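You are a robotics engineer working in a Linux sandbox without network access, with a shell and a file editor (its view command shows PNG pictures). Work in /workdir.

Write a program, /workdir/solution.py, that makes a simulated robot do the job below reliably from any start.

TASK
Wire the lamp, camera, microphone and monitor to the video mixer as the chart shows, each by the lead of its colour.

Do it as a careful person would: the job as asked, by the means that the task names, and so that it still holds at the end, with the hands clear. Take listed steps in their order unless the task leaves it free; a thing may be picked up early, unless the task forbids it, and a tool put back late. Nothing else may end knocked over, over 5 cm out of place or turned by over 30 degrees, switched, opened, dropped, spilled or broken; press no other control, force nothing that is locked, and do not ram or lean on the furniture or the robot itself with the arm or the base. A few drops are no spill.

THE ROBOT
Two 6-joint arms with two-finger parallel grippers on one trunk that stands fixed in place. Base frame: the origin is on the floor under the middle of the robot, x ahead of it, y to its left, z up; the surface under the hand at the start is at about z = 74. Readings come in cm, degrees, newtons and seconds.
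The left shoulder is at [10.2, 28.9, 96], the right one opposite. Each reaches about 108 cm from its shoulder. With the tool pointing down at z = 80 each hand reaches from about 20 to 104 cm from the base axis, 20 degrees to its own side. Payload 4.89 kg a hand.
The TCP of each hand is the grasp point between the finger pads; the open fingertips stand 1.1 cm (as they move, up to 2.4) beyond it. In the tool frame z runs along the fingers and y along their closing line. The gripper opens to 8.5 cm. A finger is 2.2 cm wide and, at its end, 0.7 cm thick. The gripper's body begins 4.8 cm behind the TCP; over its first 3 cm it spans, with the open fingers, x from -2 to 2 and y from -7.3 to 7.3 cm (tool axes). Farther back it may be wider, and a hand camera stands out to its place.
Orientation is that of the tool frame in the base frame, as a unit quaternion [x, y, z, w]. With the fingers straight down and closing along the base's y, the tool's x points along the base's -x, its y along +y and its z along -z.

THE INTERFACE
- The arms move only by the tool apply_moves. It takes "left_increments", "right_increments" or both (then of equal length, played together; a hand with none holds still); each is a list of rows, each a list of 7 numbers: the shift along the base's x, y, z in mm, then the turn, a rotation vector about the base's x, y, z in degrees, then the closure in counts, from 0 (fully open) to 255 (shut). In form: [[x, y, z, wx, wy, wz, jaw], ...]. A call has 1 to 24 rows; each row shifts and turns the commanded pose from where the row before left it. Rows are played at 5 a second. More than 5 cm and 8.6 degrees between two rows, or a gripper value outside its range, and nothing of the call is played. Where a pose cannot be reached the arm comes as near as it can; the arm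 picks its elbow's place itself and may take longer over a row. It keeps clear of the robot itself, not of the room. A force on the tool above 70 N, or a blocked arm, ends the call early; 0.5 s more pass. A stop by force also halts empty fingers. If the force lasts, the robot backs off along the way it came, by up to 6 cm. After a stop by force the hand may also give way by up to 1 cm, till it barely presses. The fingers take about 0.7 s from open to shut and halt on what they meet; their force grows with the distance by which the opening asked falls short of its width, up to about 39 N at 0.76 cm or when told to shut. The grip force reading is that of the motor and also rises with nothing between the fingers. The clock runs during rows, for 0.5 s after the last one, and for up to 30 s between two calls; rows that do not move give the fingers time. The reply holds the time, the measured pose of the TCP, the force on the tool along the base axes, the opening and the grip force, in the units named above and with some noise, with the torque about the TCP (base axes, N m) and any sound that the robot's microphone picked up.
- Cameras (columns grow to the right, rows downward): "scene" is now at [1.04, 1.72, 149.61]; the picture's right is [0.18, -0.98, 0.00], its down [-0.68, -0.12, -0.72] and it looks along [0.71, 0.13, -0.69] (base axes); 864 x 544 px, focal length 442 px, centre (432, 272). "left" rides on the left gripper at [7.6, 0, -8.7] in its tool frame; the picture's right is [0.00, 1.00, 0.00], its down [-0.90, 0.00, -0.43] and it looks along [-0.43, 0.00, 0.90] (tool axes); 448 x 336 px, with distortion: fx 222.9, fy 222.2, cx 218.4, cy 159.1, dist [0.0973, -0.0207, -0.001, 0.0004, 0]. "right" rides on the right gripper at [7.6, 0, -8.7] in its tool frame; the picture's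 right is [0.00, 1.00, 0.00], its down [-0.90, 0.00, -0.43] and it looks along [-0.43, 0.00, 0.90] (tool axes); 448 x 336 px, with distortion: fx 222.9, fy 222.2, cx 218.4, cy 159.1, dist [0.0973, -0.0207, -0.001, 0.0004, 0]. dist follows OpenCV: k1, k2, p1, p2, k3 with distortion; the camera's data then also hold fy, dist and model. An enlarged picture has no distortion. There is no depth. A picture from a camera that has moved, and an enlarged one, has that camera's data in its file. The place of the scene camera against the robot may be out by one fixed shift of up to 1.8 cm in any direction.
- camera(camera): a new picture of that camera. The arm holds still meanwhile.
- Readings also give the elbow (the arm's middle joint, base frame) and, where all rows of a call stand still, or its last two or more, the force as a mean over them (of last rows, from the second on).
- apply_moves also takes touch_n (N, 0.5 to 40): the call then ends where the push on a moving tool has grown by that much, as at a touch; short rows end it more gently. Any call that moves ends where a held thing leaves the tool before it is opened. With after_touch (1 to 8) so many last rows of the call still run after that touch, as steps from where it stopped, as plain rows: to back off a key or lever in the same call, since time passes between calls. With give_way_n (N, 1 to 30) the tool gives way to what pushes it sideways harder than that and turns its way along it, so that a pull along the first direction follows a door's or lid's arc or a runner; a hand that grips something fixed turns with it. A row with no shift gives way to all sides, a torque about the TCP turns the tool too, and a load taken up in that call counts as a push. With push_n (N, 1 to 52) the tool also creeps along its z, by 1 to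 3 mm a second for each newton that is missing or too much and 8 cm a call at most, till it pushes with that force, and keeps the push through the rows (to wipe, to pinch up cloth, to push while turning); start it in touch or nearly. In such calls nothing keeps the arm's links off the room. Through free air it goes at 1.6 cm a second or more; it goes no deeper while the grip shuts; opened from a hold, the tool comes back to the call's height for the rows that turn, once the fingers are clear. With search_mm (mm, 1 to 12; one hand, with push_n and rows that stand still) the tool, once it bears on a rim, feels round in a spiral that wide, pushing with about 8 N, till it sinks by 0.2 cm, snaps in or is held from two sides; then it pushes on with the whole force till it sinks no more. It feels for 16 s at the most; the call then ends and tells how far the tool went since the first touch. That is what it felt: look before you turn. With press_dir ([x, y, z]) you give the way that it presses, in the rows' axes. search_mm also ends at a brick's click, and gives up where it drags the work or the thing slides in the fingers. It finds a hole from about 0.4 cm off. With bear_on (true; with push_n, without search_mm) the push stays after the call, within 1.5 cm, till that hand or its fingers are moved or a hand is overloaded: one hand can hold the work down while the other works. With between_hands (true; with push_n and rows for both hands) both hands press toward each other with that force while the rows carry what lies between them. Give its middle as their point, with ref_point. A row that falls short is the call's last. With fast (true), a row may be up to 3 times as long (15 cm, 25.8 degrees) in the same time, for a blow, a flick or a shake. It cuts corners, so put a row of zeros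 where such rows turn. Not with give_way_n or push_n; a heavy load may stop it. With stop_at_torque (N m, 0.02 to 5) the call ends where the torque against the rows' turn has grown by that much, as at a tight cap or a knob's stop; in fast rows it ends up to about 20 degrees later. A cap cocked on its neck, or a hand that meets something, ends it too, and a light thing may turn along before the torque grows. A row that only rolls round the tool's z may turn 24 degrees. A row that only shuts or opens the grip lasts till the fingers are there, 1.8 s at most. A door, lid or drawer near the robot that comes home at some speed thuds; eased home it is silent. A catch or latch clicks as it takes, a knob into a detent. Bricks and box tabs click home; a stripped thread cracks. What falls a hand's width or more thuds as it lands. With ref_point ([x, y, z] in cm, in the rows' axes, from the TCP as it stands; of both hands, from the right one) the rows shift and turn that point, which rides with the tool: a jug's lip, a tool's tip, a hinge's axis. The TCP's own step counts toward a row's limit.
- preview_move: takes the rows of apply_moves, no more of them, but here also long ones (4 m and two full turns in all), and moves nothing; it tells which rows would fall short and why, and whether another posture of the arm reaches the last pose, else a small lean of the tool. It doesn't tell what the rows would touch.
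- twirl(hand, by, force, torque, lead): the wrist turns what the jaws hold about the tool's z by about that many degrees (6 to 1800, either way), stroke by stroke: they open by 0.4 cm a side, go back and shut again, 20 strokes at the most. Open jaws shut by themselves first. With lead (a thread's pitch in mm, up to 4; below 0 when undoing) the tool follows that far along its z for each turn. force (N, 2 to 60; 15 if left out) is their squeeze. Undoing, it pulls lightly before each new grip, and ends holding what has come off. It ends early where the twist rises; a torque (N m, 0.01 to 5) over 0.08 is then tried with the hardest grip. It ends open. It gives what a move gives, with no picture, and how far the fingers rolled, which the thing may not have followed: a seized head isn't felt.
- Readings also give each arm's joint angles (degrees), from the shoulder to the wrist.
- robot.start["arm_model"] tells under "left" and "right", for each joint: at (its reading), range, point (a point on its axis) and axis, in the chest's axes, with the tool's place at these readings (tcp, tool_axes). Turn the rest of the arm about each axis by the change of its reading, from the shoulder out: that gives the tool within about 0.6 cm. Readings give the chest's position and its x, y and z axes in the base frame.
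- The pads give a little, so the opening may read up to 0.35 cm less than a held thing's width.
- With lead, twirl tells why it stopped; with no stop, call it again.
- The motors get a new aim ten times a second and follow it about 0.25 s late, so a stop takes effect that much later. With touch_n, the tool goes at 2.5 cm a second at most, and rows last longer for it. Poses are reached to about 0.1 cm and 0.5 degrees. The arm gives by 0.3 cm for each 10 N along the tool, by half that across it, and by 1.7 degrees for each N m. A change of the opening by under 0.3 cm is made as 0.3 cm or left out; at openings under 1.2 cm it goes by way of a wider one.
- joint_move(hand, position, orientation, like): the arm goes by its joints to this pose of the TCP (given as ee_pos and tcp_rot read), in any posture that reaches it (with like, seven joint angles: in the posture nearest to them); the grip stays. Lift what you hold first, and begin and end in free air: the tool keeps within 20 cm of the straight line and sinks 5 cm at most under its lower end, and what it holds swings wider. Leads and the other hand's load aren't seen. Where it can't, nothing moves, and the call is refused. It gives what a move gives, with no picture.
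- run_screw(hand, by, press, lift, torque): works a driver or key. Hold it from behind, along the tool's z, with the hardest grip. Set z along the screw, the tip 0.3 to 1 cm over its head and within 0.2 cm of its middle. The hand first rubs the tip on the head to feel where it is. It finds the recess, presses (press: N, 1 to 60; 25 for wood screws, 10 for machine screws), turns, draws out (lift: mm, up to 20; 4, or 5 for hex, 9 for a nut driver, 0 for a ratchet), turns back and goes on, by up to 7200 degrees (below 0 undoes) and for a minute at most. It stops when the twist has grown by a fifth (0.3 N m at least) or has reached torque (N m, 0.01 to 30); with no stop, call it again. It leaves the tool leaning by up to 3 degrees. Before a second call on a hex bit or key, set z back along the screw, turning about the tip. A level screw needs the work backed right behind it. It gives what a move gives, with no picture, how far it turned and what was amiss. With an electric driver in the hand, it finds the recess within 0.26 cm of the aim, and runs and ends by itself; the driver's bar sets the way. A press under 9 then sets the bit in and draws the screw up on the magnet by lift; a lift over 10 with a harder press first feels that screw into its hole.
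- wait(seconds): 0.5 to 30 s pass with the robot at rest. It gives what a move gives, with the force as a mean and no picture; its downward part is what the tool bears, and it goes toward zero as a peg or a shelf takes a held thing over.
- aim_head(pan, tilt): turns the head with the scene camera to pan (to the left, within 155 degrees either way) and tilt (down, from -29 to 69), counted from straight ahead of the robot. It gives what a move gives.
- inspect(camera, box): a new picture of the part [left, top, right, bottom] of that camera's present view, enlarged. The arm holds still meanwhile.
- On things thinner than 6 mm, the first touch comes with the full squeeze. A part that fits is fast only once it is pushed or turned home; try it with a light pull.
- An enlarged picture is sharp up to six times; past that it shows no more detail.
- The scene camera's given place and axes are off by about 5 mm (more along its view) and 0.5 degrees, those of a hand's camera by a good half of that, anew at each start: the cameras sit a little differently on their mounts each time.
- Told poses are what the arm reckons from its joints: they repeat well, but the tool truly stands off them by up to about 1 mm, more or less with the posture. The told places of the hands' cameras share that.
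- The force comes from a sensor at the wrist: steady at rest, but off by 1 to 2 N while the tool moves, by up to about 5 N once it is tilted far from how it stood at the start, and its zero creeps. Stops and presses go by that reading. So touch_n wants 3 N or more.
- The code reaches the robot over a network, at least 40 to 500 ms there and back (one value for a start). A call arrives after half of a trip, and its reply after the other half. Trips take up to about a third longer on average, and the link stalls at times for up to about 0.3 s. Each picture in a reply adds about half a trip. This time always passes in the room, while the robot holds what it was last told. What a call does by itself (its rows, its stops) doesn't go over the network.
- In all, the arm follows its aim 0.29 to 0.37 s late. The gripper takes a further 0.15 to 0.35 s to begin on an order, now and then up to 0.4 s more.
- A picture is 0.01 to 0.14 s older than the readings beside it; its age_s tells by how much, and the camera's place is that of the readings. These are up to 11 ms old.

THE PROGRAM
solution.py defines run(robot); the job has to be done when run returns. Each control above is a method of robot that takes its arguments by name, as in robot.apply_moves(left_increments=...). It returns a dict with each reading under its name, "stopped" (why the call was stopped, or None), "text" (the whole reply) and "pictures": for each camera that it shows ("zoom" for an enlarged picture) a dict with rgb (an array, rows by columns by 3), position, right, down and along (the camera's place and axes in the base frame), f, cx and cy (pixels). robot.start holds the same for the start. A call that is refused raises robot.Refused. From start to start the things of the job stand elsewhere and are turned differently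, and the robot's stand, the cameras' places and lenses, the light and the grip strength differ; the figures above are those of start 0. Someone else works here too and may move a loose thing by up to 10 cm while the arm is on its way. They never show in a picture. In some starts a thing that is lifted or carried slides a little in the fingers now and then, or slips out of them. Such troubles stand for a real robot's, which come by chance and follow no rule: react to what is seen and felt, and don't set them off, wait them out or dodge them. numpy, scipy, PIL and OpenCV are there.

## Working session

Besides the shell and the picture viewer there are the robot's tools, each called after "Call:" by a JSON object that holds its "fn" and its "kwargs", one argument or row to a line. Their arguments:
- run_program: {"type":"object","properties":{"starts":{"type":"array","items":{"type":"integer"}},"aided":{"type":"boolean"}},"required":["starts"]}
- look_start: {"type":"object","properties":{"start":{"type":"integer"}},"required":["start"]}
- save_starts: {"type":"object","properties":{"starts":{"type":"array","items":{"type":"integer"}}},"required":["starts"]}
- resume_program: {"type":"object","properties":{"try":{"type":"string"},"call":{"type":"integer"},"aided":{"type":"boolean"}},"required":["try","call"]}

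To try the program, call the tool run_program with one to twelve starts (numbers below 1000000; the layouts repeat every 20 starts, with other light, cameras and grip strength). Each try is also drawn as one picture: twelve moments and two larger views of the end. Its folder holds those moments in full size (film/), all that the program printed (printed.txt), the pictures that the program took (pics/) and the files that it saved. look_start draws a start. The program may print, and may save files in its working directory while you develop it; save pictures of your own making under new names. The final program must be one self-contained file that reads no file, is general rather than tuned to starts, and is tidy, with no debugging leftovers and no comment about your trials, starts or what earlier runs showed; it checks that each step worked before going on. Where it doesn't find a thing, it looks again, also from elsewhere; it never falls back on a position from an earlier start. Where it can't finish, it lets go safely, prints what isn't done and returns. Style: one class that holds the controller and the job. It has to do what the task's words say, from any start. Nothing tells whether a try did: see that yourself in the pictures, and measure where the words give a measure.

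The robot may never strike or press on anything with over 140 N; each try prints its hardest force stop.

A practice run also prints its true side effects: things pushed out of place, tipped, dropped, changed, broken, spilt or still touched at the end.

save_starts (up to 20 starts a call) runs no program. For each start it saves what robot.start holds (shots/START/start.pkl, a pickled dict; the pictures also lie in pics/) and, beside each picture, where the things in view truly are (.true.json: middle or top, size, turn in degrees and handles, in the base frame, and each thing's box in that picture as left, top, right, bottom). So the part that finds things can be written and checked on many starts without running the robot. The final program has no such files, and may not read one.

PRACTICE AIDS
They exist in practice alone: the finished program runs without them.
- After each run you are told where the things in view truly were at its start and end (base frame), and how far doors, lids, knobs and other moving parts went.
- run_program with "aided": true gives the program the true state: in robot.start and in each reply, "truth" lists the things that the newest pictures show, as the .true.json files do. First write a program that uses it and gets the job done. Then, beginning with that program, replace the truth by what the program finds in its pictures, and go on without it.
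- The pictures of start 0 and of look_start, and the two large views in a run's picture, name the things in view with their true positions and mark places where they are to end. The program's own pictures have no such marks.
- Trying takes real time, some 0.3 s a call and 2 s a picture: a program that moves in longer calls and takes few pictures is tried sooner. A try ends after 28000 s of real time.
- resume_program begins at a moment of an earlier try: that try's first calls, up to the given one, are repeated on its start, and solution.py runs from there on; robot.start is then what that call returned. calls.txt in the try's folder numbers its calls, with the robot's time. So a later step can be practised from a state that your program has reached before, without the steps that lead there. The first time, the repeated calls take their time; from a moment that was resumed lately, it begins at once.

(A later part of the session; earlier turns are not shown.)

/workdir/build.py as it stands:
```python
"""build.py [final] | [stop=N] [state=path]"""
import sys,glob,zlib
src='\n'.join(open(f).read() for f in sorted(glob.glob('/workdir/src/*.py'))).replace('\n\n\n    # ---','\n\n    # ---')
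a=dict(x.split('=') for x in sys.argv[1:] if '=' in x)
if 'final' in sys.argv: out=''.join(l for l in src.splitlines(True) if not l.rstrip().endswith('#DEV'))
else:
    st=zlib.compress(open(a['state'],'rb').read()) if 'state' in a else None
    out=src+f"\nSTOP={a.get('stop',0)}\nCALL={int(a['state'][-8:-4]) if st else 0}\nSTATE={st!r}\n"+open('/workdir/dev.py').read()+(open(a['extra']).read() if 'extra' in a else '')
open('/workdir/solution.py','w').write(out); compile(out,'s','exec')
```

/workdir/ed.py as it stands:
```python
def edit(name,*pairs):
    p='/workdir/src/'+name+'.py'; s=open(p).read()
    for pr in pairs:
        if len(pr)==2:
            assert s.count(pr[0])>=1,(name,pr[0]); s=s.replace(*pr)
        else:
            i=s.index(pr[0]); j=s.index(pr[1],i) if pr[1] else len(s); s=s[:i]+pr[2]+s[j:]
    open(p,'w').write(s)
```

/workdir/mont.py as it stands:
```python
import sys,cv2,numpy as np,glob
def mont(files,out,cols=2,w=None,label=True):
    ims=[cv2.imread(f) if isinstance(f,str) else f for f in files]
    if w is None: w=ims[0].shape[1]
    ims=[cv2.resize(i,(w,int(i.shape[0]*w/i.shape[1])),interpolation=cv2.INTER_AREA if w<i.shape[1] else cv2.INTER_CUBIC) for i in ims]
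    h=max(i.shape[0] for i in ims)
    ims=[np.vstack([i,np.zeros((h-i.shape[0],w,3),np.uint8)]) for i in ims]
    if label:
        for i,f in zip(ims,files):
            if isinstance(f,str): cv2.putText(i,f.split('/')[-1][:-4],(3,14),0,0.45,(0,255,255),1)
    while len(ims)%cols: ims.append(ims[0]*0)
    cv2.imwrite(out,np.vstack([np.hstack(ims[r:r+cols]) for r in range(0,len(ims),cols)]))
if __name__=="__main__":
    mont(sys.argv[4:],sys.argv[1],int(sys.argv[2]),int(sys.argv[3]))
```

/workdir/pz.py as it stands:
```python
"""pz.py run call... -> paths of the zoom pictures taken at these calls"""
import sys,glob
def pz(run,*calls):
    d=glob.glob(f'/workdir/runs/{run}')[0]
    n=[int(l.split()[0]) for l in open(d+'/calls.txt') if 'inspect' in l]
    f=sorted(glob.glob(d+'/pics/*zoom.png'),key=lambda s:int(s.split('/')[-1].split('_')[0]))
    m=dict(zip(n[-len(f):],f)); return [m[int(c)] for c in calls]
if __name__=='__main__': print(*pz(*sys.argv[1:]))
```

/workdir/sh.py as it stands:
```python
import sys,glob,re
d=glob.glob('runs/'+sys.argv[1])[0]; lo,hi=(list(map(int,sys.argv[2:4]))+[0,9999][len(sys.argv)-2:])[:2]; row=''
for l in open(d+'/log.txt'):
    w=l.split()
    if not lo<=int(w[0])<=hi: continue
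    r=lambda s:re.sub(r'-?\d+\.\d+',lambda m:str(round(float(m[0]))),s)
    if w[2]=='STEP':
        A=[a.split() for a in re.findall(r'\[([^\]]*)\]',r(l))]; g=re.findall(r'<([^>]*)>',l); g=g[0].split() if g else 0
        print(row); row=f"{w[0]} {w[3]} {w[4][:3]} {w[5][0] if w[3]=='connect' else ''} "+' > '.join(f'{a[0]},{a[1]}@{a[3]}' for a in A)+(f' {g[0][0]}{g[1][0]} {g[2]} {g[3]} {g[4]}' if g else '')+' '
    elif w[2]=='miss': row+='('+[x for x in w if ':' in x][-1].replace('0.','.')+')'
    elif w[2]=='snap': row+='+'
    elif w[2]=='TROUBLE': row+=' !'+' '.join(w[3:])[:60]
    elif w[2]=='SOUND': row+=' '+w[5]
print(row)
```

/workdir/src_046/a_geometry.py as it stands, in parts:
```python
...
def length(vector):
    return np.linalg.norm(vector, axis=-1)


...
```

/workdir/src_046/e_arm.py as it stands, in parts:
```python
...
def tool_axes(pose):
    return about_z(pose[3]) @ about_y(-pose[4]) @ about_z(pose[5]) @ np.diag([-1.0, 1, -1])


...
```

View /workdir/my/a.png

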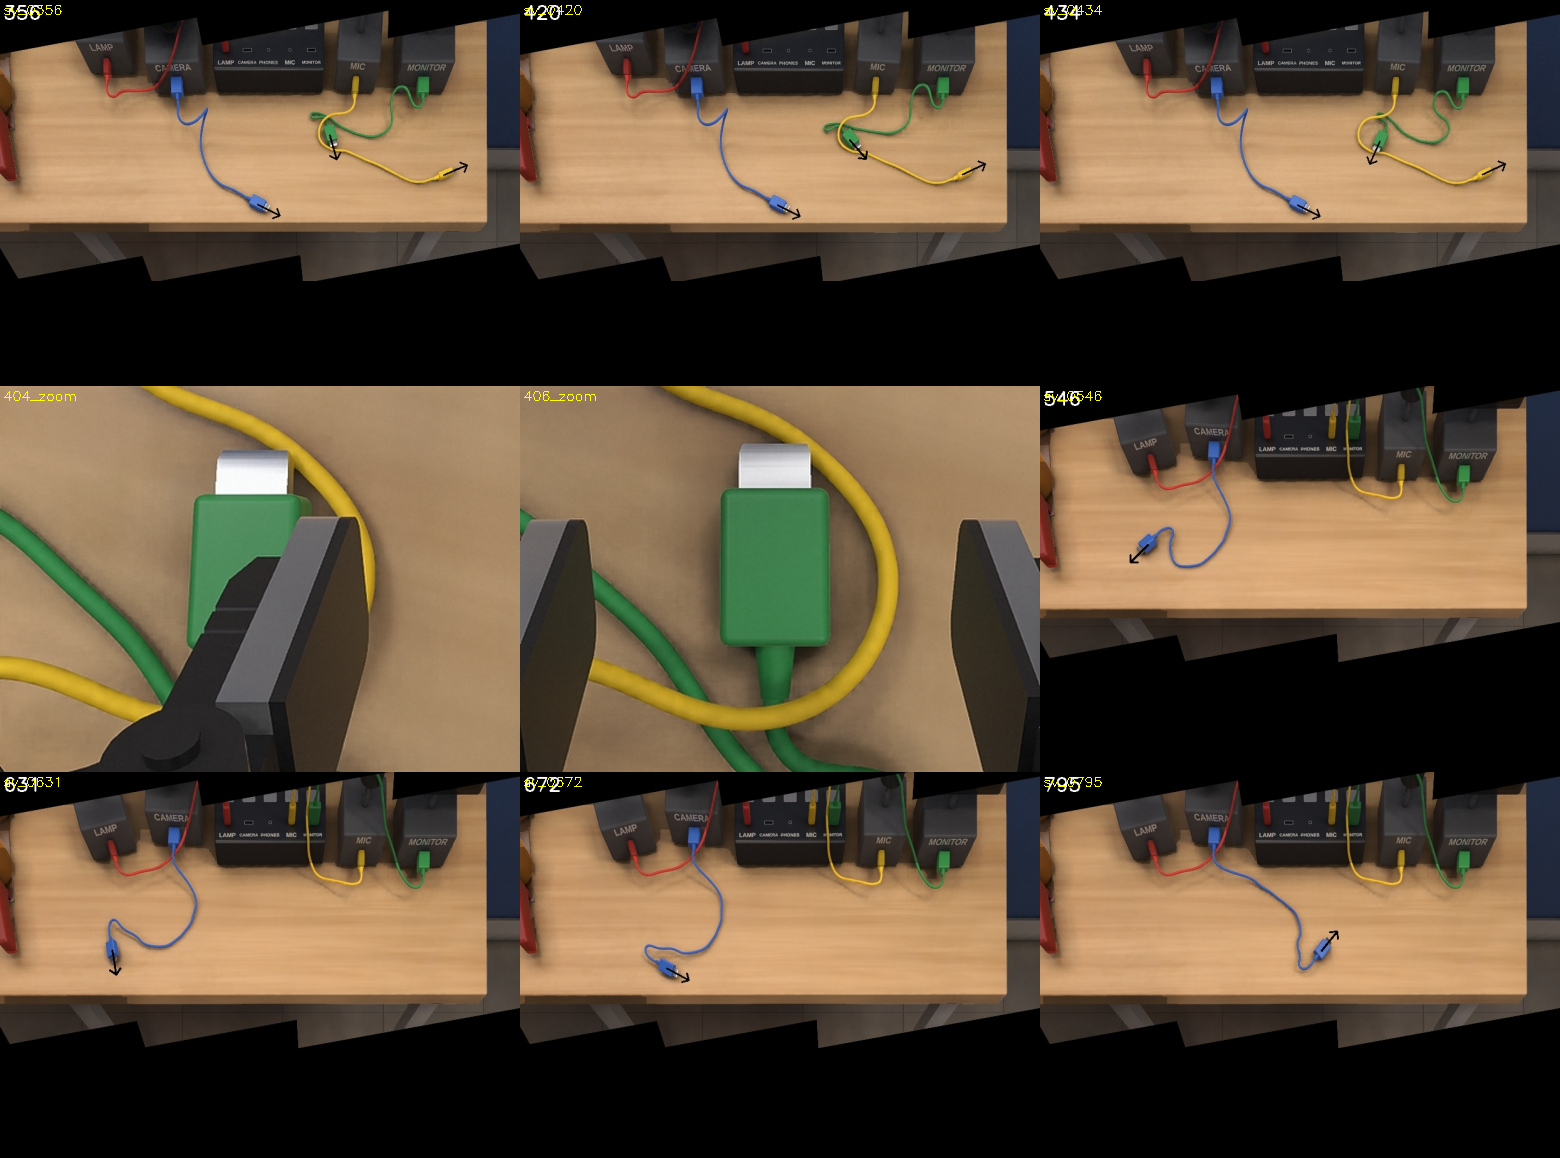

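```bash
cd /workdir && cat src/a_geometry.py src/e_arm.py
```

```text
"""Wires the lamp, camera, microphone and monitor to the video mixer.

Lengths are in cm, angles in degrees, forces in newtons, places in the base frame.
"""
from collections import Counter, namedtuple
from contextlib import suppress
from functools import lru_cache, partial
from itertools import product
from types import SimpleNamespace as Record

import cv2
import numpy as np
from scipy import ndimage
from scipy.optimize import least_squares, linear_sum_assignment, minimize
from scipy.spatial.transform import Rotation

UP = np.array([0.0, 0.0, 1.0])


# ---------------------------------------------------------------- geometry

def about_z(angle):
    c, s = np.cos(np.radians(angle)), np.sin(np.radians(angle))
    return np.array([[c, -s, 0], [s, c, 0], [0, 0, 1]])


def about_y(angle):
    c, s = np.cos(np.radians(angle)), np.sin(np.radians(angle))
    return np.array([[c, 0, s], [0, 1, 0], [-s, 0, c]])


def heading(angle):
    return about_z(angle)[:, 0]


def bearing(vector):
    return np.degrees(np.arctan2(vector[1], vector[0]))


def wrap(angle):
    return (angle + 180) % 360 - 180


def length(vector):
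    return np.linalg.norm(vector, axis=-1)


def unit(vector):
    return vector / length(vector)


def climb(score, start, steps):
    """The parameters near start that maximise score, and that score."""
    start, steps = np.asarray(start, float), np.asarray(steps, float)
    steps = np.diag(steps)[steps != 0] if steps.ndim == 1 else steps
    count = len(steps)
    options = dict(initial_simplex=np.vstack([np.zeros(count), np.eye(count)]),
                   xatol=0.02, fatol=1.0, maxfev=120 * count)
    best = minimize(lambda k: -score(start + k @ steps), np.zeros(count), method="Nelder-Mead", options=options)
    return start + best.x @ steps, -best.fun


# ---------------------------------------------------------------- the arms
# A hand's pose is (x, y, z, yaw, lean, spin): the fingers point down, swung toward yaw by lean.
# Without spin the hand's camera is on the side away from yaw. Yaw and spin count on past a full turn.

SIDES = {"left": 1, "right": -1}
OTHER = {"left": "right", "right": "left"}
PARKED = {"left": np.array([38.0, 58, 103, 0, 0, 0]), "right": np.array([38.0, -56, 103, 0, 0, 0])}
FULL_OPENING, PAD_REACH, PAD_HALF_WIDTH = 8.5, 2.4, 1.1
STIFFNESS, OVER_CABLES = 33.0, 0.55

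# A grip on a lying plug: the hand's camera is toward the tip or the cable, its body leans toward the cable,
# the fingers end floor above the table and are turned off the plug's line by skew. Roll is for plugging in.
Grip = namedtuple("Grip", "hand toward_tip lean floor skew roll", defaults=(0.15, 0, 0))


def tool_axes(pose):
    return about_z(pose[3]) @ about_y(-pose[4]) @ about_z(pose[5]) @ np.diag([-1.0, 1, -1])


def shifted(pose, shift):
    return np.concatenate([pose[:3] + shift, pose[3:]])


def rolled(pose, angle):
    """The pose, turned about the level line along its yaw."""
    axes = Rotation.from_rotvec(heading(pose[3]) * angle, degrees=True).as_matrix() @ tool_axes(pose)
    yaw, lean = pose[3] + wrap(bearing(axes[:, 2]) - pose[3]), np.degrees(np.arccos(-axes[2, 2]))
    return np.array([*pose[:3], yaw, lean, -bearing(axes[2] * (-1, 1, 1))])


def tilted(pose, point, angle):
    """The pose with its lean changed by angle, about a point."""
    turned = pose + (0, 0, 0, 0, angle, 0)
    turned[:3] = point + tool_axes(turned) @ tool_axes(pose).T @ (pose[:3] - point)
    return turned


def jaw_counts(opening):
    return int(np.clip(round(253 - opening * 253 / FULL_OPENING), 0, 255)) if opening else 255


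def stepped(poses, shift, turn):
    """The way from the first pose through the others, in steps of at most shift and turn."""
    for a, b in zip(poses, poses[1:]):
        yaw, lean, spin = (b - a)[3:]
        swing = abs(yaw + spin) + abs(spin) * np.radians(max(abs(a[4]), abs(b[4])))
        count = max(1, int(np.ceil(max(length((b - a)[:3]) / shift, np.hypot(swing, lean) / turn))))
        yield from (a + (b - a) * (k + 1) / count for k in range(count))


@lru_cache(maxsize=None)
def hand_balls(opening):
    """Balls (x, y, z, radius) in the tool frame that cover the hand; the first four are the fingertips."""
    half = opening / 2
    tips = [(x, side * (half + 0.3), 1.85 - half ** 2 / 14, 0.58) for x in (-0.55, 0.55) for side in (-1, 1)]
    sided = [(0, half + 0.6, -0.2, 1.1), (0, half + 1.0, -2.2, 1.7), (0, 3 + half / 2, -4.8, 2.1),
             *((x, 5.4 + half / 5, -6.3 - half / 2, 1.1) for x in (-0.6, 0.6)), (0, 3, -8, 2.3), (8.1, 1.1, -9.8, 2.4)]
    middle = [(0, 0, -6.5, 2.2), (-4.2, 0, -10, 2.2), *((0, 0, -z, 4.3) for z in (12, 16, 20)),
              (0, 0, -24, 5), (0, 0, -27, 4.5)]
    return np.array(tips + middle + sided + [(x, -y, z, r) for x, y, z, r in sided], float)


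def arm_balls(hand, pose, opening):
    """Balls that cover the hand and forearm at a pose, and the wrist's roll; None where it is out of reach."""
    side, axes = SIDES[hand], tool_axes(pose)
    shoulder, wrist = np.array([6.0, 42.0 * side, 96.0]), pose[:3] - 24.21 * axes[:, 2]
    spread = length((wrist - shoulder)[:2])
    if spread < 22:
        return None
    ahead = heading(bearing(wrist - shoulder) + side * np.degrees(np.arcsin(13.39 / spread)))
    across = np.cross(UP, ahead)
    if abs(axes[:, 2] @ across) > 0.9:
        return None
    link = unit(np.cross(axes[:, 2], across))
    knuckle = wrist - 10 * link + 12.7 * side * across
    out, rise = (knuckle - shoulder) @ ahead, (knuckle - shoulder)[2]
    span = np.hypot(out, rise)
    if not 22 < span < 80.8:
        return None
    raised = np.arctan2(rise, out) + np.arccos((span ** 2 + 42.5 ** 2 - 39.2 ** 2) / (2 * span * 42.5))
    elbow = shoulder + 42.5 * (np.cos(raised) * ahead + np.sin(raised) * UP)
    links = np.vstack([knuckle + np.outer((-12.7, -6.3, 0, 4.5), side * across), np.linspace(knuckle, elbow, 7)[1:]])
    radii = (5.6, 5.8, 6.4, 6.4, 6.0, 5.6, 5.6, 5.6, 5.6, 5.6)
    balls = hand_balls(opening).copy()
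    balls[:, :3] = balls[:, :3] @ axes.T + pose[:3]
    roll = np.degrees(np.arctan2(-axes[:, 0] @ np.cross(link, axes[:, 2]), -axes[:, 0] @ link))
    return np.vstack([balls, np.column_stack([links, radii])]), roll


def unwound(hand, pose):
    """The same pose with its yaw counted so that the wrist stays within its range."""
    straight = bearing(pose[:2] - (6, 42 * SIDES[hand])) + 12 * SIDES[hand]
    arm = arm_balls(hand, pose, 0)
    turns = round((pose[3] + pose[5] - straight - (arm[1] if arm else 0)) / 360)
    return pose - (0, 0, 0, 360 * turns, 0, 0)


def box_gap(balls, pose, boxes):
    local = ((balls[:, :3] - pose[:3]) @ about_z(pose[3]))[:, None]
    outside = np.maximum(np.maximum(boxes[:, 0] - local, local - boxes[:, 1]), 0)
    return np.min(length(outside) - balls[:, 3:])


def ball_gap(some, others):
    return np.min(length(some[:, None, :3] - others[:, :3]) - some[:, 3:] - others[:, 3])


def grip_play(grip):
    """By how much the fingers must open wider than the plug."""
    return 0.8 + 4.5 * np.sin(np.radians(grip.skew)) ** 2


def grip_pose(grip, plug, table):
    """The hand's pose with its fingertips on the middle of a plug."""
    yaw, lean = plug[3] + grip.skew, grip.lean - plug[4]
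    c, s = np.cos(np.radians(lean)), np.sin(np.radians(lean))
    place = plug[:3] - PAD_REACH * s * heading(yaw)
    height = max(table, plug[2] - 0.8) + grip.floor + PAD_REACH * c + PAD_HALF_WIDTH * abs(s)
    if grip.toward_tip:
        yaw, lean = yaw + 180, -lean
    pose = unwound(grip.hand, np.array([*place[:2], height, yaw, lean, 0]))
    arm = arm_balls(grip.hand, pose, 0)
    if arm:
        pose[3] -= 1.1 * (arm[1] - np.clip(arm[1], -171, 171))
    return pose


def fingertip(pose, direction):
    """From the TCP, the part of the shut fingers that lies farthest in a direction."""
    points = np.vstack([pad[pad[:, 2] > 0] for pad in pad_solids(0)]) + (0, 0, PAD_REACH - 1.15)
    points = points @ tool_axes(pose).T
    reach = points @ unit(direction)
    return points[reach > reach.max() - 0.05].mean(axis=0)
```

```bash
cd /workdir && python - <<'EOF'
from ed import edit
edit('d_kit',('''def socket_mark(''','''def likeliest_offset(misses):
    """Where to try next for a socket, in mm across and up, given how deep the plug got at other offsets.

    A socket's mouth is wider than its bore, so a plug that is only just off sinks further than one on the rim.
    """
    offsets = np.array(list(product(np.linspace(-2.4, 2.4, 7), range(-7, 8))))
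    odds = 1 / (1 + length(offsets / (1.0, 2.2)) ** 2)
    rim = min([0.1 * len(misses), *misses.values()])
    for offset, depth in misses.items():
        apart = np.abs(offsets - offset).max(axis=1)
        odds *= np.interp(apart, (0, 0.8, 1.2, 2), (0, 1, 1, 0.2) if depth > rim + 0.13 else (0, 0.05, 0.05, 1))
    return tuple(offsets[np.argmax(odds)])


def socket_mark('''))
edit('g_act',('''        across = tool_axes(mouth)[:, 1]
        for a, b in ((0, 0), (0, 2), (0, -2), (0, 4), (0, -4), (1.6, 0), (-1.6, 0), (0, 6), (0, -6)):
''','''        across, misses = tool_axes(mouth)[:, 1], {}
        for _ in range(14):
            a, b = likeliest_offset(misses)
'''),
('''                if sunk < 0.45:
                    break
''','''                misses.setdefault((a, b), sunk)
                if sunk < 0.45:
                    break
'''),
('5 * max(end.crowded, end.attempts)','5 * end.crowded + end.attempts * (3 + 2 * end.attempts)'))
edit('f_job',('31.0, 1.8, 8, 50','31.0, 1.8, 11, 60'))
EOF
python build.py final; cat > t50.py <<'EOF'
import numpy as np, solution as S
m={}
for i in range(14):
    o=S.likeliest_offset(m); m[o]=0.05
print([tuple(np.round(o,1).tolist()) for o in m])
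r=np.random.default_rng(0)
old=((0, 0), (0, 2), (0, -2), (0, 4), (0, -4), (1.6, 0), (-1.6, 0), (0, 6), (0, -6))
for ok,st in ((0.75,1.25),(0.9,1.3),(1.2,1.7),(0.6,1.1)):
    R=[]
    for k in range(2000):
        c=r.standard_t(3,2)*(0.5,1.2); rim=r.uniform(-.03,.18); m={}; n=0
        for i in range(14):
            o=S.likeliest_offset(m); d=np.abs(c-o).max()
            if d<ok: n=i+1; break
            m[o]=rim+r.normal()*.02+.25*(d<st)
        R.append((n,next((i+1 for i,o in enumerate(old) if np.abs(c-o).max()<ok),0)))
    R=np.array(R); print(ok,(R>0).mean(0),[R[R[:,j]>0,j].mean().round(2) for j in (0,1)])
EOF
python t50.py
```

```text
[(0.0, 0.0), (0.0, -2.0), (0.0, 2.0), (0.0, -4.0), (0.0, 4.0), (-2.4, 0.0), (2.4, 0.0), (-2.4, -2.0), (-2.4, 2.0), (2.4, -2.0), (2.4, 2.0), (0.0, -6.0), (0.0, 6.0), (-2.4, -4.0)]
0.75 [0.975 0.625] [np.float64(3.06), np.float64(2.39)]
0.9 [0.9775 0.8165] [np.float64(2.65), np.float64(2.27)]
1.2 [0.981  0.9435] [np.float64(2.19), np.float64(2.06)]
0.6 [0.9065 0.4565] [np.float64(3.72), np.float64(2.22)]
```

```bash
cd /workdir && ls runs/046_start448/state* | head -4; python build.py state=runs/046_start448/state_0096.pkl stop=105
```

```text
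runs/046_start448/state_0032.pkl
runs/046_start448/state_0075.pkl
runs/046_start448/state_0096.pkl
runs/046_start448/state_0156.pkl
```

Call:
{"fn": "resume_program", "kwargs": {
  "try": "046_start448",
  "call": 96
}}

```text
start 448: the program ran to its end; ended at 299 s after 78 calls; force stops 0; side effects: none; picture: runs/050_start448/film.png
truly, at the start (base frame, cm): red lead middle [71.4, 40.7, 74.3]; red plug middle [64.4, 50.9, 74.6], turned -111.0 degrees; red plug middle [59.4, 37.8, 74.6], turned -111.0 degrees; blue lead middle [71.6, 5.5, 74.3]; blue plug middle [62.8, 14.1, 74.6], turned -100.0 degrees; blue plug middle [60.3, 0.3, 74.6], turned -100.0 degrees; yellow lead middle [75.9, 1.9, 74.4]; yellow plug middle [68.1, -8.0, 74.6], turned -72.0 degrees; yellow plug middle [63.7, 5.2, 74.6], turned -73.0 degrees; green lead middle [71.4, -16.2, 74.3]; green plug middle [64.1, -26.2, 74.6], turned -70.0 degrees; green plug middle [59.4, -13.0, 74.6], turned -70.0 degrees; field monitor middle [85.3, -19.9, 83.0], turned -88.0 degrees; desk microphone middle [81.5, -7.0, 84.0], turned -90.0 degrees; video camera middle [82.0, 28.5, 82.0], turned -87.0 degrees; video mixer middle [84.6, 10.1, 76.4], turned -89.0 degrees
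truly, at the end (base frame, cm): red lead middle [71.4, 40.7, 74.3]; red plug middle [64.4, 50.9, 74.6], turned -111.0 degrees; red plug middle [59.4, 37.8, 74.6], turned -111.0 degrees; blue lead middle [71.6, 5.5, 74.3]; blue plug middle [62.8, 14.1, 74.6], turned -100.0 degrees; blue plug middle [60.3, 0.3, 74.6], turned -100.0 degrees; yellow lead middle [62.3, 7.8, 74.4]; yellow plug middle [56.2, 13.2, 74.7], turned -150.0 degrees; yellow plug middle [54.9, 5.3, 74.6], turned -47.0 degrees; green lead middle [66.7, -21.8, 74.3]; green plug middle [60.1, -26.8, 74.7], turned 0.0 degrees; green plug middle [60.2, -13.8, 74.6], turned -104.0 degrees
Setback with the MONITOR lead: the plug did not go in
Not plugged in: LAMP lead at the device, LAMP lead at the mixer, CAMERA lead at the device, CAMERA lead at the mixer, MIC lead at the device, MIC lead at the mixer, MONITOR lead at the device, MONITOR lead at the mixer
```

```bash
cd /workdir && grep -h "STEP\|try\|miss\|snap" runs/050_*/log.txt; python build.py state=runs/046_start452/state_0232.pkl stop=240
```

```text
100 t188 STEP connect MONITOR False [64.01 -26.26 74.66 199.85 0] <right False 20 0.15 0 0>
120 t228 try 0.00 0.00 0.00
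122 t230 miss 0.29:6 0.32:12 [-12 -1 1] [0 -0 -0.13]
124 t233 try 0.00 -1.00 -0.00
126 t235 miss 0.34:6 0.36:14 [-14 -0.6 4.4] [0 -0.03 -0.13]
128 t238 try 0.00 -2.00 -0.00
131 t241 miss 0.26:6 0.30:13 0.31:20 [-20.4 -2.5 7.1] [-0 0.01 -0.26]
133 t243 try 0.00 2.00 0.00
134 t244 miss 0.09:17 [-16.9 -1.7 2.7] [0 0 0]
136 t247 try -0.80 -1.00 -0.00
139 t250 miss 0.30:7 0.33:15 0.33:22 [-21.7 -2.2 7] [-0 0.02 -0.26]
141 t253 try 0.80 -1.00 -0.00
142 t254 miss 0.10:13 [-12.8 0.3 0.3] [0 0 0]
144 t256 try -0.80 0.00 0.00
146 t259 miss 0.31:7 0.33:14 [-14.3 -1 3.2] [0 -0 -0.13]
148 t261 try -1.60 -1.00 -0.00
149 t262 miss 0.08:12 [-11.6 0.3 1] [0 0 0]
151 t265 try 0.80 0.00 0.00
154 t268 miss 0.21:6 0.34:12 0.36:20 [-19.8 -4.1 5.7] [0 -0.09 -0.26]
156 t271 try 0.00 1.00 0.00
163 t277 miss 0.29:5 0.35:13 0.38:20 0.53:21 0.76:22 1.00:22 1.52:15 [-14.6 -0.1 5.6] [0 -0.06 -0.6]
```

Call:
{"fn": "resume_program", "kwargs": {
  "try": "046_start452",
  "call": 232
}}

```text
start 452: the program ran to its end; ended at 517 s after 43 calls; force stops 0; side effects: none; picture: runs/051_start452/film.png
truly, at the start (base frame, cm): red lead middle [72.3, 39.6, 74.3]; red plug middle [65.4, 49.9, 74.6], turned -112.0 degrees; red plug middle [60.2, 36.9, 74.6], turned -112.0 degrees; blue lead middle [74.1, 19.6, 74.6]; blue plug middle [71.1, 26.0, 74.6], turned -110.0 degrees; blue plug middle [66.4, 12.8, 74.6], turned -110.0 degrees; yellow lead middle [73.2, -3.3, 74.3]; yellow plug middle [61.2, -6.8, 74.6], turned -107.0 degrees; yellow plug middle [65.4, 6.5, 74.6], turned -107.0 degrees; green lead middle [67.6, -18.7, 74.3]; green plug middle [60.3, -28.6, 74.6], turned -71.0 degrees; green plug middle [55.7, -15.4, 74.6], turned -71.0 degrees; video lamp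 middle [79.4, 41.6, 84.3], turned -86.0 degrees; video camera middle [81.8, 28.4, 82.0], turned -92.0 degrees; field monitor middle [81.8, -20.7, 83.0], turned -97.0 degrees; desk microphone middle [84.2, -6.9, 84.0], turned -89.0 degrees
truly, at the end (base frame, cm): red lead middle [68.6, 38.2, 74.3]; red plug middle [64.8, 51.6, 74.6], turned -134.0 degrees; red plug middle [56.2, 36.4, 74.6], turned -104.0 degrees; blue lead middle [66.2, 23.1, 76.1]; blue plug middle [54.9, 19.6, 74.6], turned -148.0 degrees; blue plug middle [74.2, 28.6, 77.0], turned 87.0 degrees; yellow lead middle [73.3, -9.7, 75.2]; yellow plug middle [61.3, -7.3, 74.6], turned -115.0 degrees; yellow plug middle [77.3, -7.0, 77.0], turned 91.0 degrees; green lead middle [64.0, -20.1, 75.0]; green plug middle [74.8, -19.8, 77.0], turned 83.0 degrees; green plug middle [55.5, -15.8, 74.6], turned -106.0 degrees
Not plugged in: LAMP lead at the device, LAMP lead at the mixer, CAMERA lead at the mixer, MIC lead at the mixer, MONITOR lead at the mixer
```

```bash
cd /workdir && for d in runs/0[234]*_start{3,4}[02468][78]; do [ -f $d/log.txt ] && echo "$d $(python sh.py ${d#runs/} | grep 'connect MON F' | tr '\n' ';' | cut -c1-200)"; done; R=046_start448; grep inspect runs/$R/calls.txt | awk '$1>=100 && $1<=225 {printf "%s ",$1}'; python mont.py my/a.png 3 500 $(python pz.py $R 113 116 118 $(awk '$1>=193 && $1<=225 && ($3=="held"||$3=="slide"||$3=="socket") {print $1}' runs/$R/log.txt)) runs/$R/sv_0100.jpg runs/$R/sv_0162.jpg runs/$R/sv_0193.jpg;  awk '$1>=193 && $1<=225' runs/$R/log.txt | grep "pick\|held\|slide\|socket\|snap"
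```

```text
runs/021_start307 
runs/022_start327 
runs/024_start327 
runs/024_start348 
runs/031_start387 
runs/031_start388 32 connect MON F 65,-26@200 rF 20 0.15 0 +;
runs/038_start387 
runs/044_start387 232 connect MON F 54,-25@162 rF 20 0.15 0 +;
runs/045_start387 
runs/038_start408 125 connect MON F 64,-26@200 rF 20 0.15 0 +;
runs/046_start447 114 connect MON F 55,-39@182 rF 20 0.15 0 (.43:17)(.16:10)(.42:17)(.14:11)(.18:10)(1.32:22) !the plug did not go in;286 connect MON F 52,-26@196 rF 20 0.15 0 (.30:12)(.05:12)(.29:18)(.06:17)(.07:13)(.
runs/046_start448 100 connect MON F 64,-26@200 rF 20 0.15 0 (.26:17)(.01:12)(.25:14)(.02:15)(.06:15)(.01:16)(.26:12)(.02:16)(-.01:15) !the plug did not go in thud;193 connect MON F 54,-31@261 rF 20 0.15 0 +;
100 102 105 107 113 116 118 156 160 161 162 164 167 169 175 178 180 191 192 193 195 197 199 205 207 209 222 223 224 199 t354 pick MONITOR <right False 20 0.15 0 0> [-0.27 0.09 0 -0.81 0] propped [-0.01 -0.02 -0.03 0.1 1.17] 0.00 0.42
205 t362 held 2.24 [-0.01 -0.08 0 0 0] 0.23 [-0.09 -0 2.43] [-1.4 -0.2 0.5]
207 t367 slide [-0.01 0 -0.01 0 0] 0.28
209 t368 socket MONITOR False [0 0 0] 0.88
217 t377 snap 0.32:5 0.44:9 0.45:17 0.53:23 0.70:22 1.34:9 [-9 0.4 3.2] [0 -0.07 -0.51]Traceback (most recent call last):
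  File "/workdir/sh.py", line 9, in <module>
    print(row); row=f"{w[0]} {w[3]} {w[4][:3]} {w[5][0] if w[3]=='connect' else ''} "+' > '.join(f'{a[0]},{a[1]}@{a[3]}' for a in A)+(f' {g[0][0]}{g[1][0]} {g[2]} {g[3]} {g[4]}' if g else '')+' '
                                                                                                                                                                           ~^^^
IndexError: list index out of range
Traceback (most recent call last):
  File "/workdir/sh.py", line 9, in <module>
    print(row); row=f"{w[0]} {w[3]} {w[4][:3]} {w[5][0] if w[3]=='connect' else ''} "+' > '.join(f'{a[0]},{a[1]}@{a[3]}' for a in A)+(f' {g[0][0]}{g[1][0]} {g[2]} {g[3]} {g[4]}' if g else '')+' '
                                                                                                                                                                           ~^^^
IndexError: list index out of range
Traceback (most recent call last):
  File "/workdir/sh.py", line 9, in <module>
    print(row); row=f"{w[0]} {w[3]} {w[4][:3]} {w[5][0] if w[3]=='connect' else ''} "+' > '.join(f'{a[0]},{a[1]}@{a[3]}' for a in A)+(f' {g[0][0]}{g[1][0]} {g[2]} {g[3]} {g[4]}' if g else '')+' '
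                                                                                                                                                                           ~^^^
IndexError: list index out of range
```

View /workdir/my/a.png

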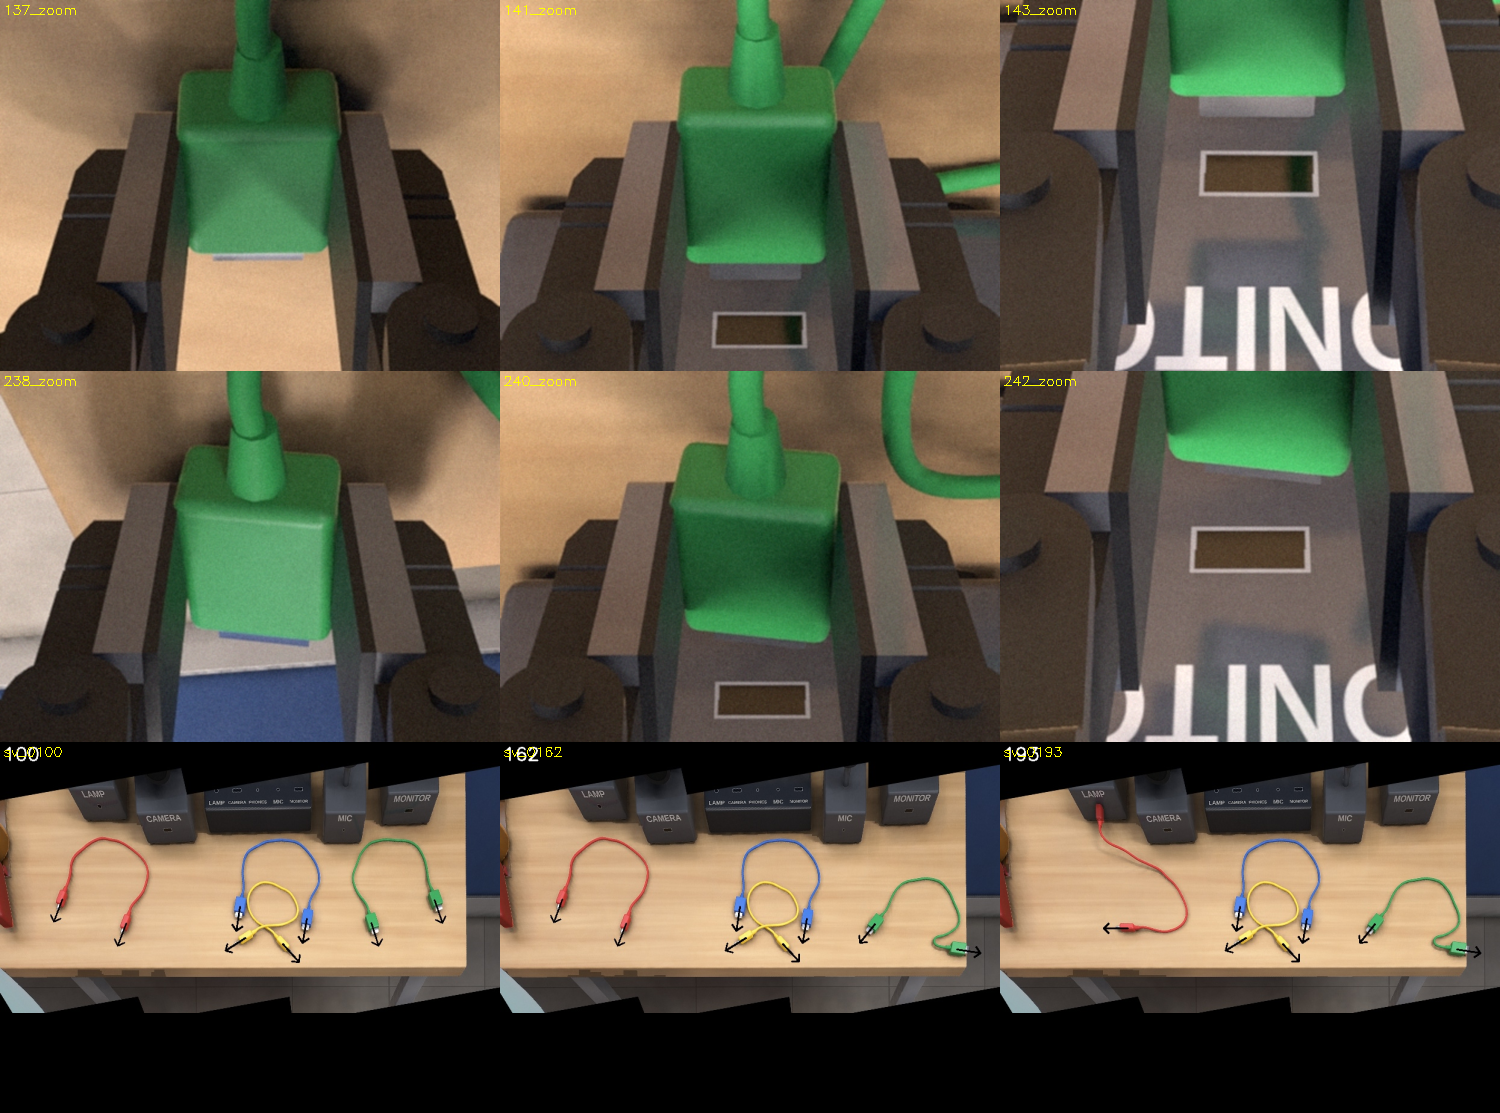

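```bash
cd /workdir && cat src/c_solids.py; sed -n 1,60p src/b_plates.py; awk '$1>=148 && $1<=160' runs/046_start448/moves.txt | cut -c1-170; cat runs/046_start448/pics/141_zoom.json
```

```text
# ---------------------------------------------------------------- outlines of plugs and fingers

COLOURS = ("red", "blue", "yellow", "green")
BODY_LENGTH, BODY_THICKNESS, SLEEVE_LENGTH = 3.0, 1.2, 1.0


def ramp(values, low, high):
    return np.clip((values - low) / (high - low), 0, 1)


def colour_map(rgb, colour, *more):
    """From 0 to 1, how much each pixel has a lead's colour, or one of several."""
    if more:
        return np.maximum(colour_map(rgb, colour), colour_map(rgb, *more))
    r, g, b = np.moveaxis(rgb, -1, 0)
    if colour == "yellow":
        main = np.minimum(r, g)
        return np.maximum(ramp((main - b - np.abs(r - g)) / (main + 30), 0.15, 0.34),
                          ramp((main - b - np.maximum(g - r, 0)) / (main + 15), 0.44, 0.6))
    main, *rest = {"red": (r, g, b), "green": (g, r, b), "blue": (b, r, g)}[colour]
    low = {"red": 0.28, "green": 0.05, "blue": 0.12}[colour]
    glare = ramp(main, 215, 245)
    return ramp((main - np.maximum(*rest)) / (main + 30), low, low + 0.24 - 0.13 * glare)


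def wood_map(rgb):
    """Which pixels show the table's top, washed out or not."""
    r, g, b = np.moveaxis(rgb, -1, 0)
    warmth = (r - b) / (r + 30) + 0.15 * ramp(g, 200, 230)
    return np.float32((warmth > 0.2) & (warmth < 0.55) & (g > 0.6 * r) & (r > 0.5 * np.percentile(r, 80)))


def rounded_box(size, radius):
    around = np.array([heading(a) * np.cos(e) + UP * np.sin(e)
                       for a in (0, 30, 60, 90) for e in np.radians((0, 30, 60))] + [UP])
    corner = np.asarray(size) / 2 - radius + radius * around
    return np.vstack([corner * signs for signs in product((-1, 1), repeat=3)])


def plug_solids(width, tip_size):
    """A plug's body, sleeve and metal tip about the body's middle, with the tip toward x."""
    sleeve = [(-BODY_LENGTH / 2 - back, *heading(a)[:2] * radius)
              for back, radius in ((0, 0.4), (SLEEVE_LENGTH, 0.26)) for a in range(0, 360, 30)]
    return (rounded_box((BODY_LENGTH, width, BODY_THICKNESS), 0.2 if width > 2 else 0.3), np.array(sleeve),
            rounded_box(tip_size, 0.05) + ((BODY_LENGTH + tip_size[0]) / 2, 0, 0))


def pad_solids(opening):
    """The two pads of the open gripper in the tool frame."""
    shape = [(side * (0.6 + 0.5 * np.cos(a)), 0.65 + 0.5 * np.sin(a))
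             for side in (-1, 1) for a in np.radians(range(0, 91, 15))] + [(-1.1, -2.6), (1.1, -2.6)]
    return [np.array([(x, side * (opening / 2 + y), z) for x, z in shape for y in (0, 0.68)]) for side in (-1, 1)]


def outline(view, solid):
    """Points along a convex solid's outline in the picture, their outward normals, and its length."""
    pixels = project(view, solid)
    hull = pixels[cv2.convexHull(pixels.astype(np.float32), returnPoints=False)[:, 0]]
    edges = np.roll(hull, -1, axis=0) - hull
    sizes = length(edges) + 1e-9
    ends = np.cumsum(sizes)
    along = (np.arange(160) + 0.5) * ends[-1] / 160
    k = np.searchsorted(ends, along)
    ways = edges[k] / sizes[k, None]
    return hull[k] + ways * (along - ends[k] + sizes[k])[:, None], ways[:, ::-1] * (1, -1), ends[-1]


def edge_contrast(view, image, gap, solids, cover=None):
    """How much higher the image is just inside the solids' outlines than outside; cover should be low inside."""
    lines = [outline(view, solid) for solid in solids]
    whole, total = sum(size for _, _, size in lines), 0.0
    if cover is not None:
        rim, out, size = outline(view, cover)
        total += size * np.mean(sample(image, rim + gap * out) - sample(image, rim - gap * out))
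    for points, normals, size in lines:
        steps = sample(image, points - gap * normals) - sample(image, points + gap * normals)
        if cover is not None:
            beyond = np.max(points @ out[::4].T - np.sum(rim * out, axis=1)[::4], axis=1)
            steps = steps * np.clip(beyond / 3, 0, 1)
        total += size * np.mean(steps)
    return total / whole


def fit_outline(views, maps, solids, start, steps, blurs):
    """Moves solids(parameters, view), from coarse to fine, onto the edges in each view's map."""
    for blur in blurs:
        images = [cv2.GaussianBlur(m, (0, 0), 0.7 * blur) for m in maps]
        start, score = climb(lambda p: np.mean([edge_contrast(v, i, blur, *solids(p, v)) for v, i in zip(views, images)]),
                             start, np.asarray(steps) * blur / blurs[0])
    return start, score


def plug_axes(pose):
    """A plug's pose is its body's middle, the bearing of its tip and how far the tip dips."""
    return about_z(pose[3]) @ about_y(pose[4])


def fit_plug(views, colours, kind, pose, steps, blurs):
    def solids(p, view):
        axes = plug_axes(p)
        body, sleeve, tip = (solid @ axes.T + p[:3] for solid in kind.solids)
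        return (body, sleeve), tip if (view.position - p[:3]) @ axes[:, 0] > BODY_LENGTH / 2 else None

    return fit_outline(views, [colour_map(v.rgb, *colours) for v in views], solids, pose, steps, blurs)


def fit_mount(views, opening):
    """The turn and shift that bring the pads to where like views over different ground, in the tool frame, show them."""
    signs = [np.dstack([view.rgb[..., 0] - 0.7 * view.rgb[..., 2], view.rgb[..., 0]]) for view in views]
    wood = [np.min(sign / np.percentile(sign, 70, axis=(0, 1)), axis=2) for sign in signs]
    finger = cv2.morphologyEx(1 - ramp(np.max(wood, axis=0), 0.31, 0.93), cv2.MORPH_CLOSE, disc(25))
    view = views[0]
    pads = pad_solids(opening)

    def turn(p):
        return Rotation.from_rotvec(unit(view.position) * p[3], degrees=True).as_matrix()

    best, score = fit_outline([view], [finger], lambda p, _: ([pad @ turn(p).T + p[:3] for pad in pads],),
                              np.zeros(4), (0.25, 0.25, 0.25, 1.0), (10, 4, 1.5))
    return turn(best), best[:3], score


# ---------------------------------------------------------------- pictures

def make_view(picture, position, axes):
    """A picture with the camera's place and its right, down and along axes as rows."""
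    lens = np.array([[picture["f"], 0, picture["cx"]],
                     [0, picture.get("fy") or picture["f"], picture["cy"]], [0, 0, 1]])
    rgb = np.asarray(picture["rgb"], np.float32)
    return Record(rgb=rgb, white=np.sqrt(rgb.min(axis=2)), position=np.asarray(position, float),
                  axes=np.asarray(axes, float), matrix=lens @ np.asarray(axes, float), f=picture["f"])


def told_axes(picture):
    return Rotation.from_matrix([picture["right"], picture["down"], picture["along"]]).as_matrix()


def project(view, points):
    seen = (np.asarray(points) - view.position) @ view.matrix.T
    return seen[..., :2] / seen[..., 2:]


def reframed(view, origin, axes):
    """A view as given in another frame."""
    return Record(rgb=view.rgb, position=(view.position - origin) @ axes, matrix=view.matrix @ axes)


def most_central(views, point):
    return min(views, key=lambda view: length(project(view, point) - np.divide(view.white.shape[::-1], 2)))


def cropped(view, point, half):
    """The part of a view within half pixels of point."""
    left, top = np.clip(project(view, point) - half, 0, np.subtract(view.white.shape[::-1], 2 * half)).astype(int)
    part = np.s_[top:top + 2 * half, left:left + 2 * half]
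    matrix = np.array([[1, 0, -left], [0, 1, -top], [0, 0, 1]]) @ view.matrix
    return Record(rgb=view.rgb[part], white=view.white[part], position=view.position, matrix=matrix, f=view.f)


def disc(size):
    return cv2.getStructuringElement(cv2.MORPH_ELLIPSE, (size, size))


def sample(image, pixels):
    return ndimage.map_coordinates(image, [pixels[..., 1], pixels[..., 0]], order=1, mode="nearest")


def slide_to_height(view, point, height):
    """Where the camera's ray through point meets the given height."""
    ray = point - view.position
    return view.position + ray * (height - view.position[2]) / ray[2]


def rectify(view, image, corner, right, down, size, cell, border=cv2.BORDER_REPLICATE):
    """The image as it would lie on a plane, in cells counted from corner."""
    mapping = view.matrix @ np.column_stack([right * cell, down * cell, corner - view.position])
    shrink = view.f * cell / length(corner - view.position)
    if shrink > 1.5:
        image = cv2.GaussianBlur(image, (0, 0), 0.35 * shrink)
    return cv2.warpPerspective(image, mapping, tuple(int(n) for n in size),
                               flags=cv2.INTER_LINEAR | cv2.WARP_INVERSE_MAP, borderMode=border)

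148 r [77.1 -20.2 78.6 1.8 20.3 0] dev [-0.51 -0.06 -0.02] [-0.2 0.2 -0] F [-15 -3 5]
149 r [76.3 -20.2 78.6 1.8 20.3 0] dev [-0.05 -0.04 -0.03] [-0.1 -0.5 -0.1] F [0 -0 2]
150 r [74.5 -20.3 79.3 1.8 20.3 0] dev [0.03 -0.01 0.07] [0.3 0.1 0.4] F [0 0 1]
151 r [64.7 -25.9 79.8 -160.5 20 0] dev [-0.07 0.12 -0.02] [0.1 0.1 -0.2] F [-0 0 -2]
152 r [64.7 -25.9 77.8 -160.5 20 0] dev [-0.05 -0.06 0.08] [0 0.1 -0] F [-0 0 -1]
153 r [64.7 -25.9 77.2 -160.5 20 0] dev [0.03 0.06 0] [0.1 -0.3 -0] F [-0 0 -0] stopped in row 4 (right hand): the force on the tool changed by as much as was asked; the 
154 r [64.7 -25.9 77.2 -160.5 20 0] dev [-0.02 -0.05 0] [0 0.1 -0] F [-1 0 -1]
155 r [64.7 -25.9 82.2 -160.5 20 0] dev [0.01 0.05 -0.07] [0 0.1 -0] F [-1 0 -2]
157 l [38 58 103 0 0 0] dev [-0.04 0.02 -0.06] [0 -0.1 -0.1] F [-0 1 0]
159 r [38 -56 103 0 0 0] dev [-0.02 0.02 0.01] [0.2 -0.2 0] F [0 0 0]
{"position": [64.22, -20.56, 84.66], "right": [-0.0281, 0.9996, -0.0037], "down": [0.6968, 0.0223, 0.717], "along": [0.7168, 0.0176, -0.6971], "f": 838.8, "cx": 227.3, "cy": 34.4, "age_s": 0.02}
```

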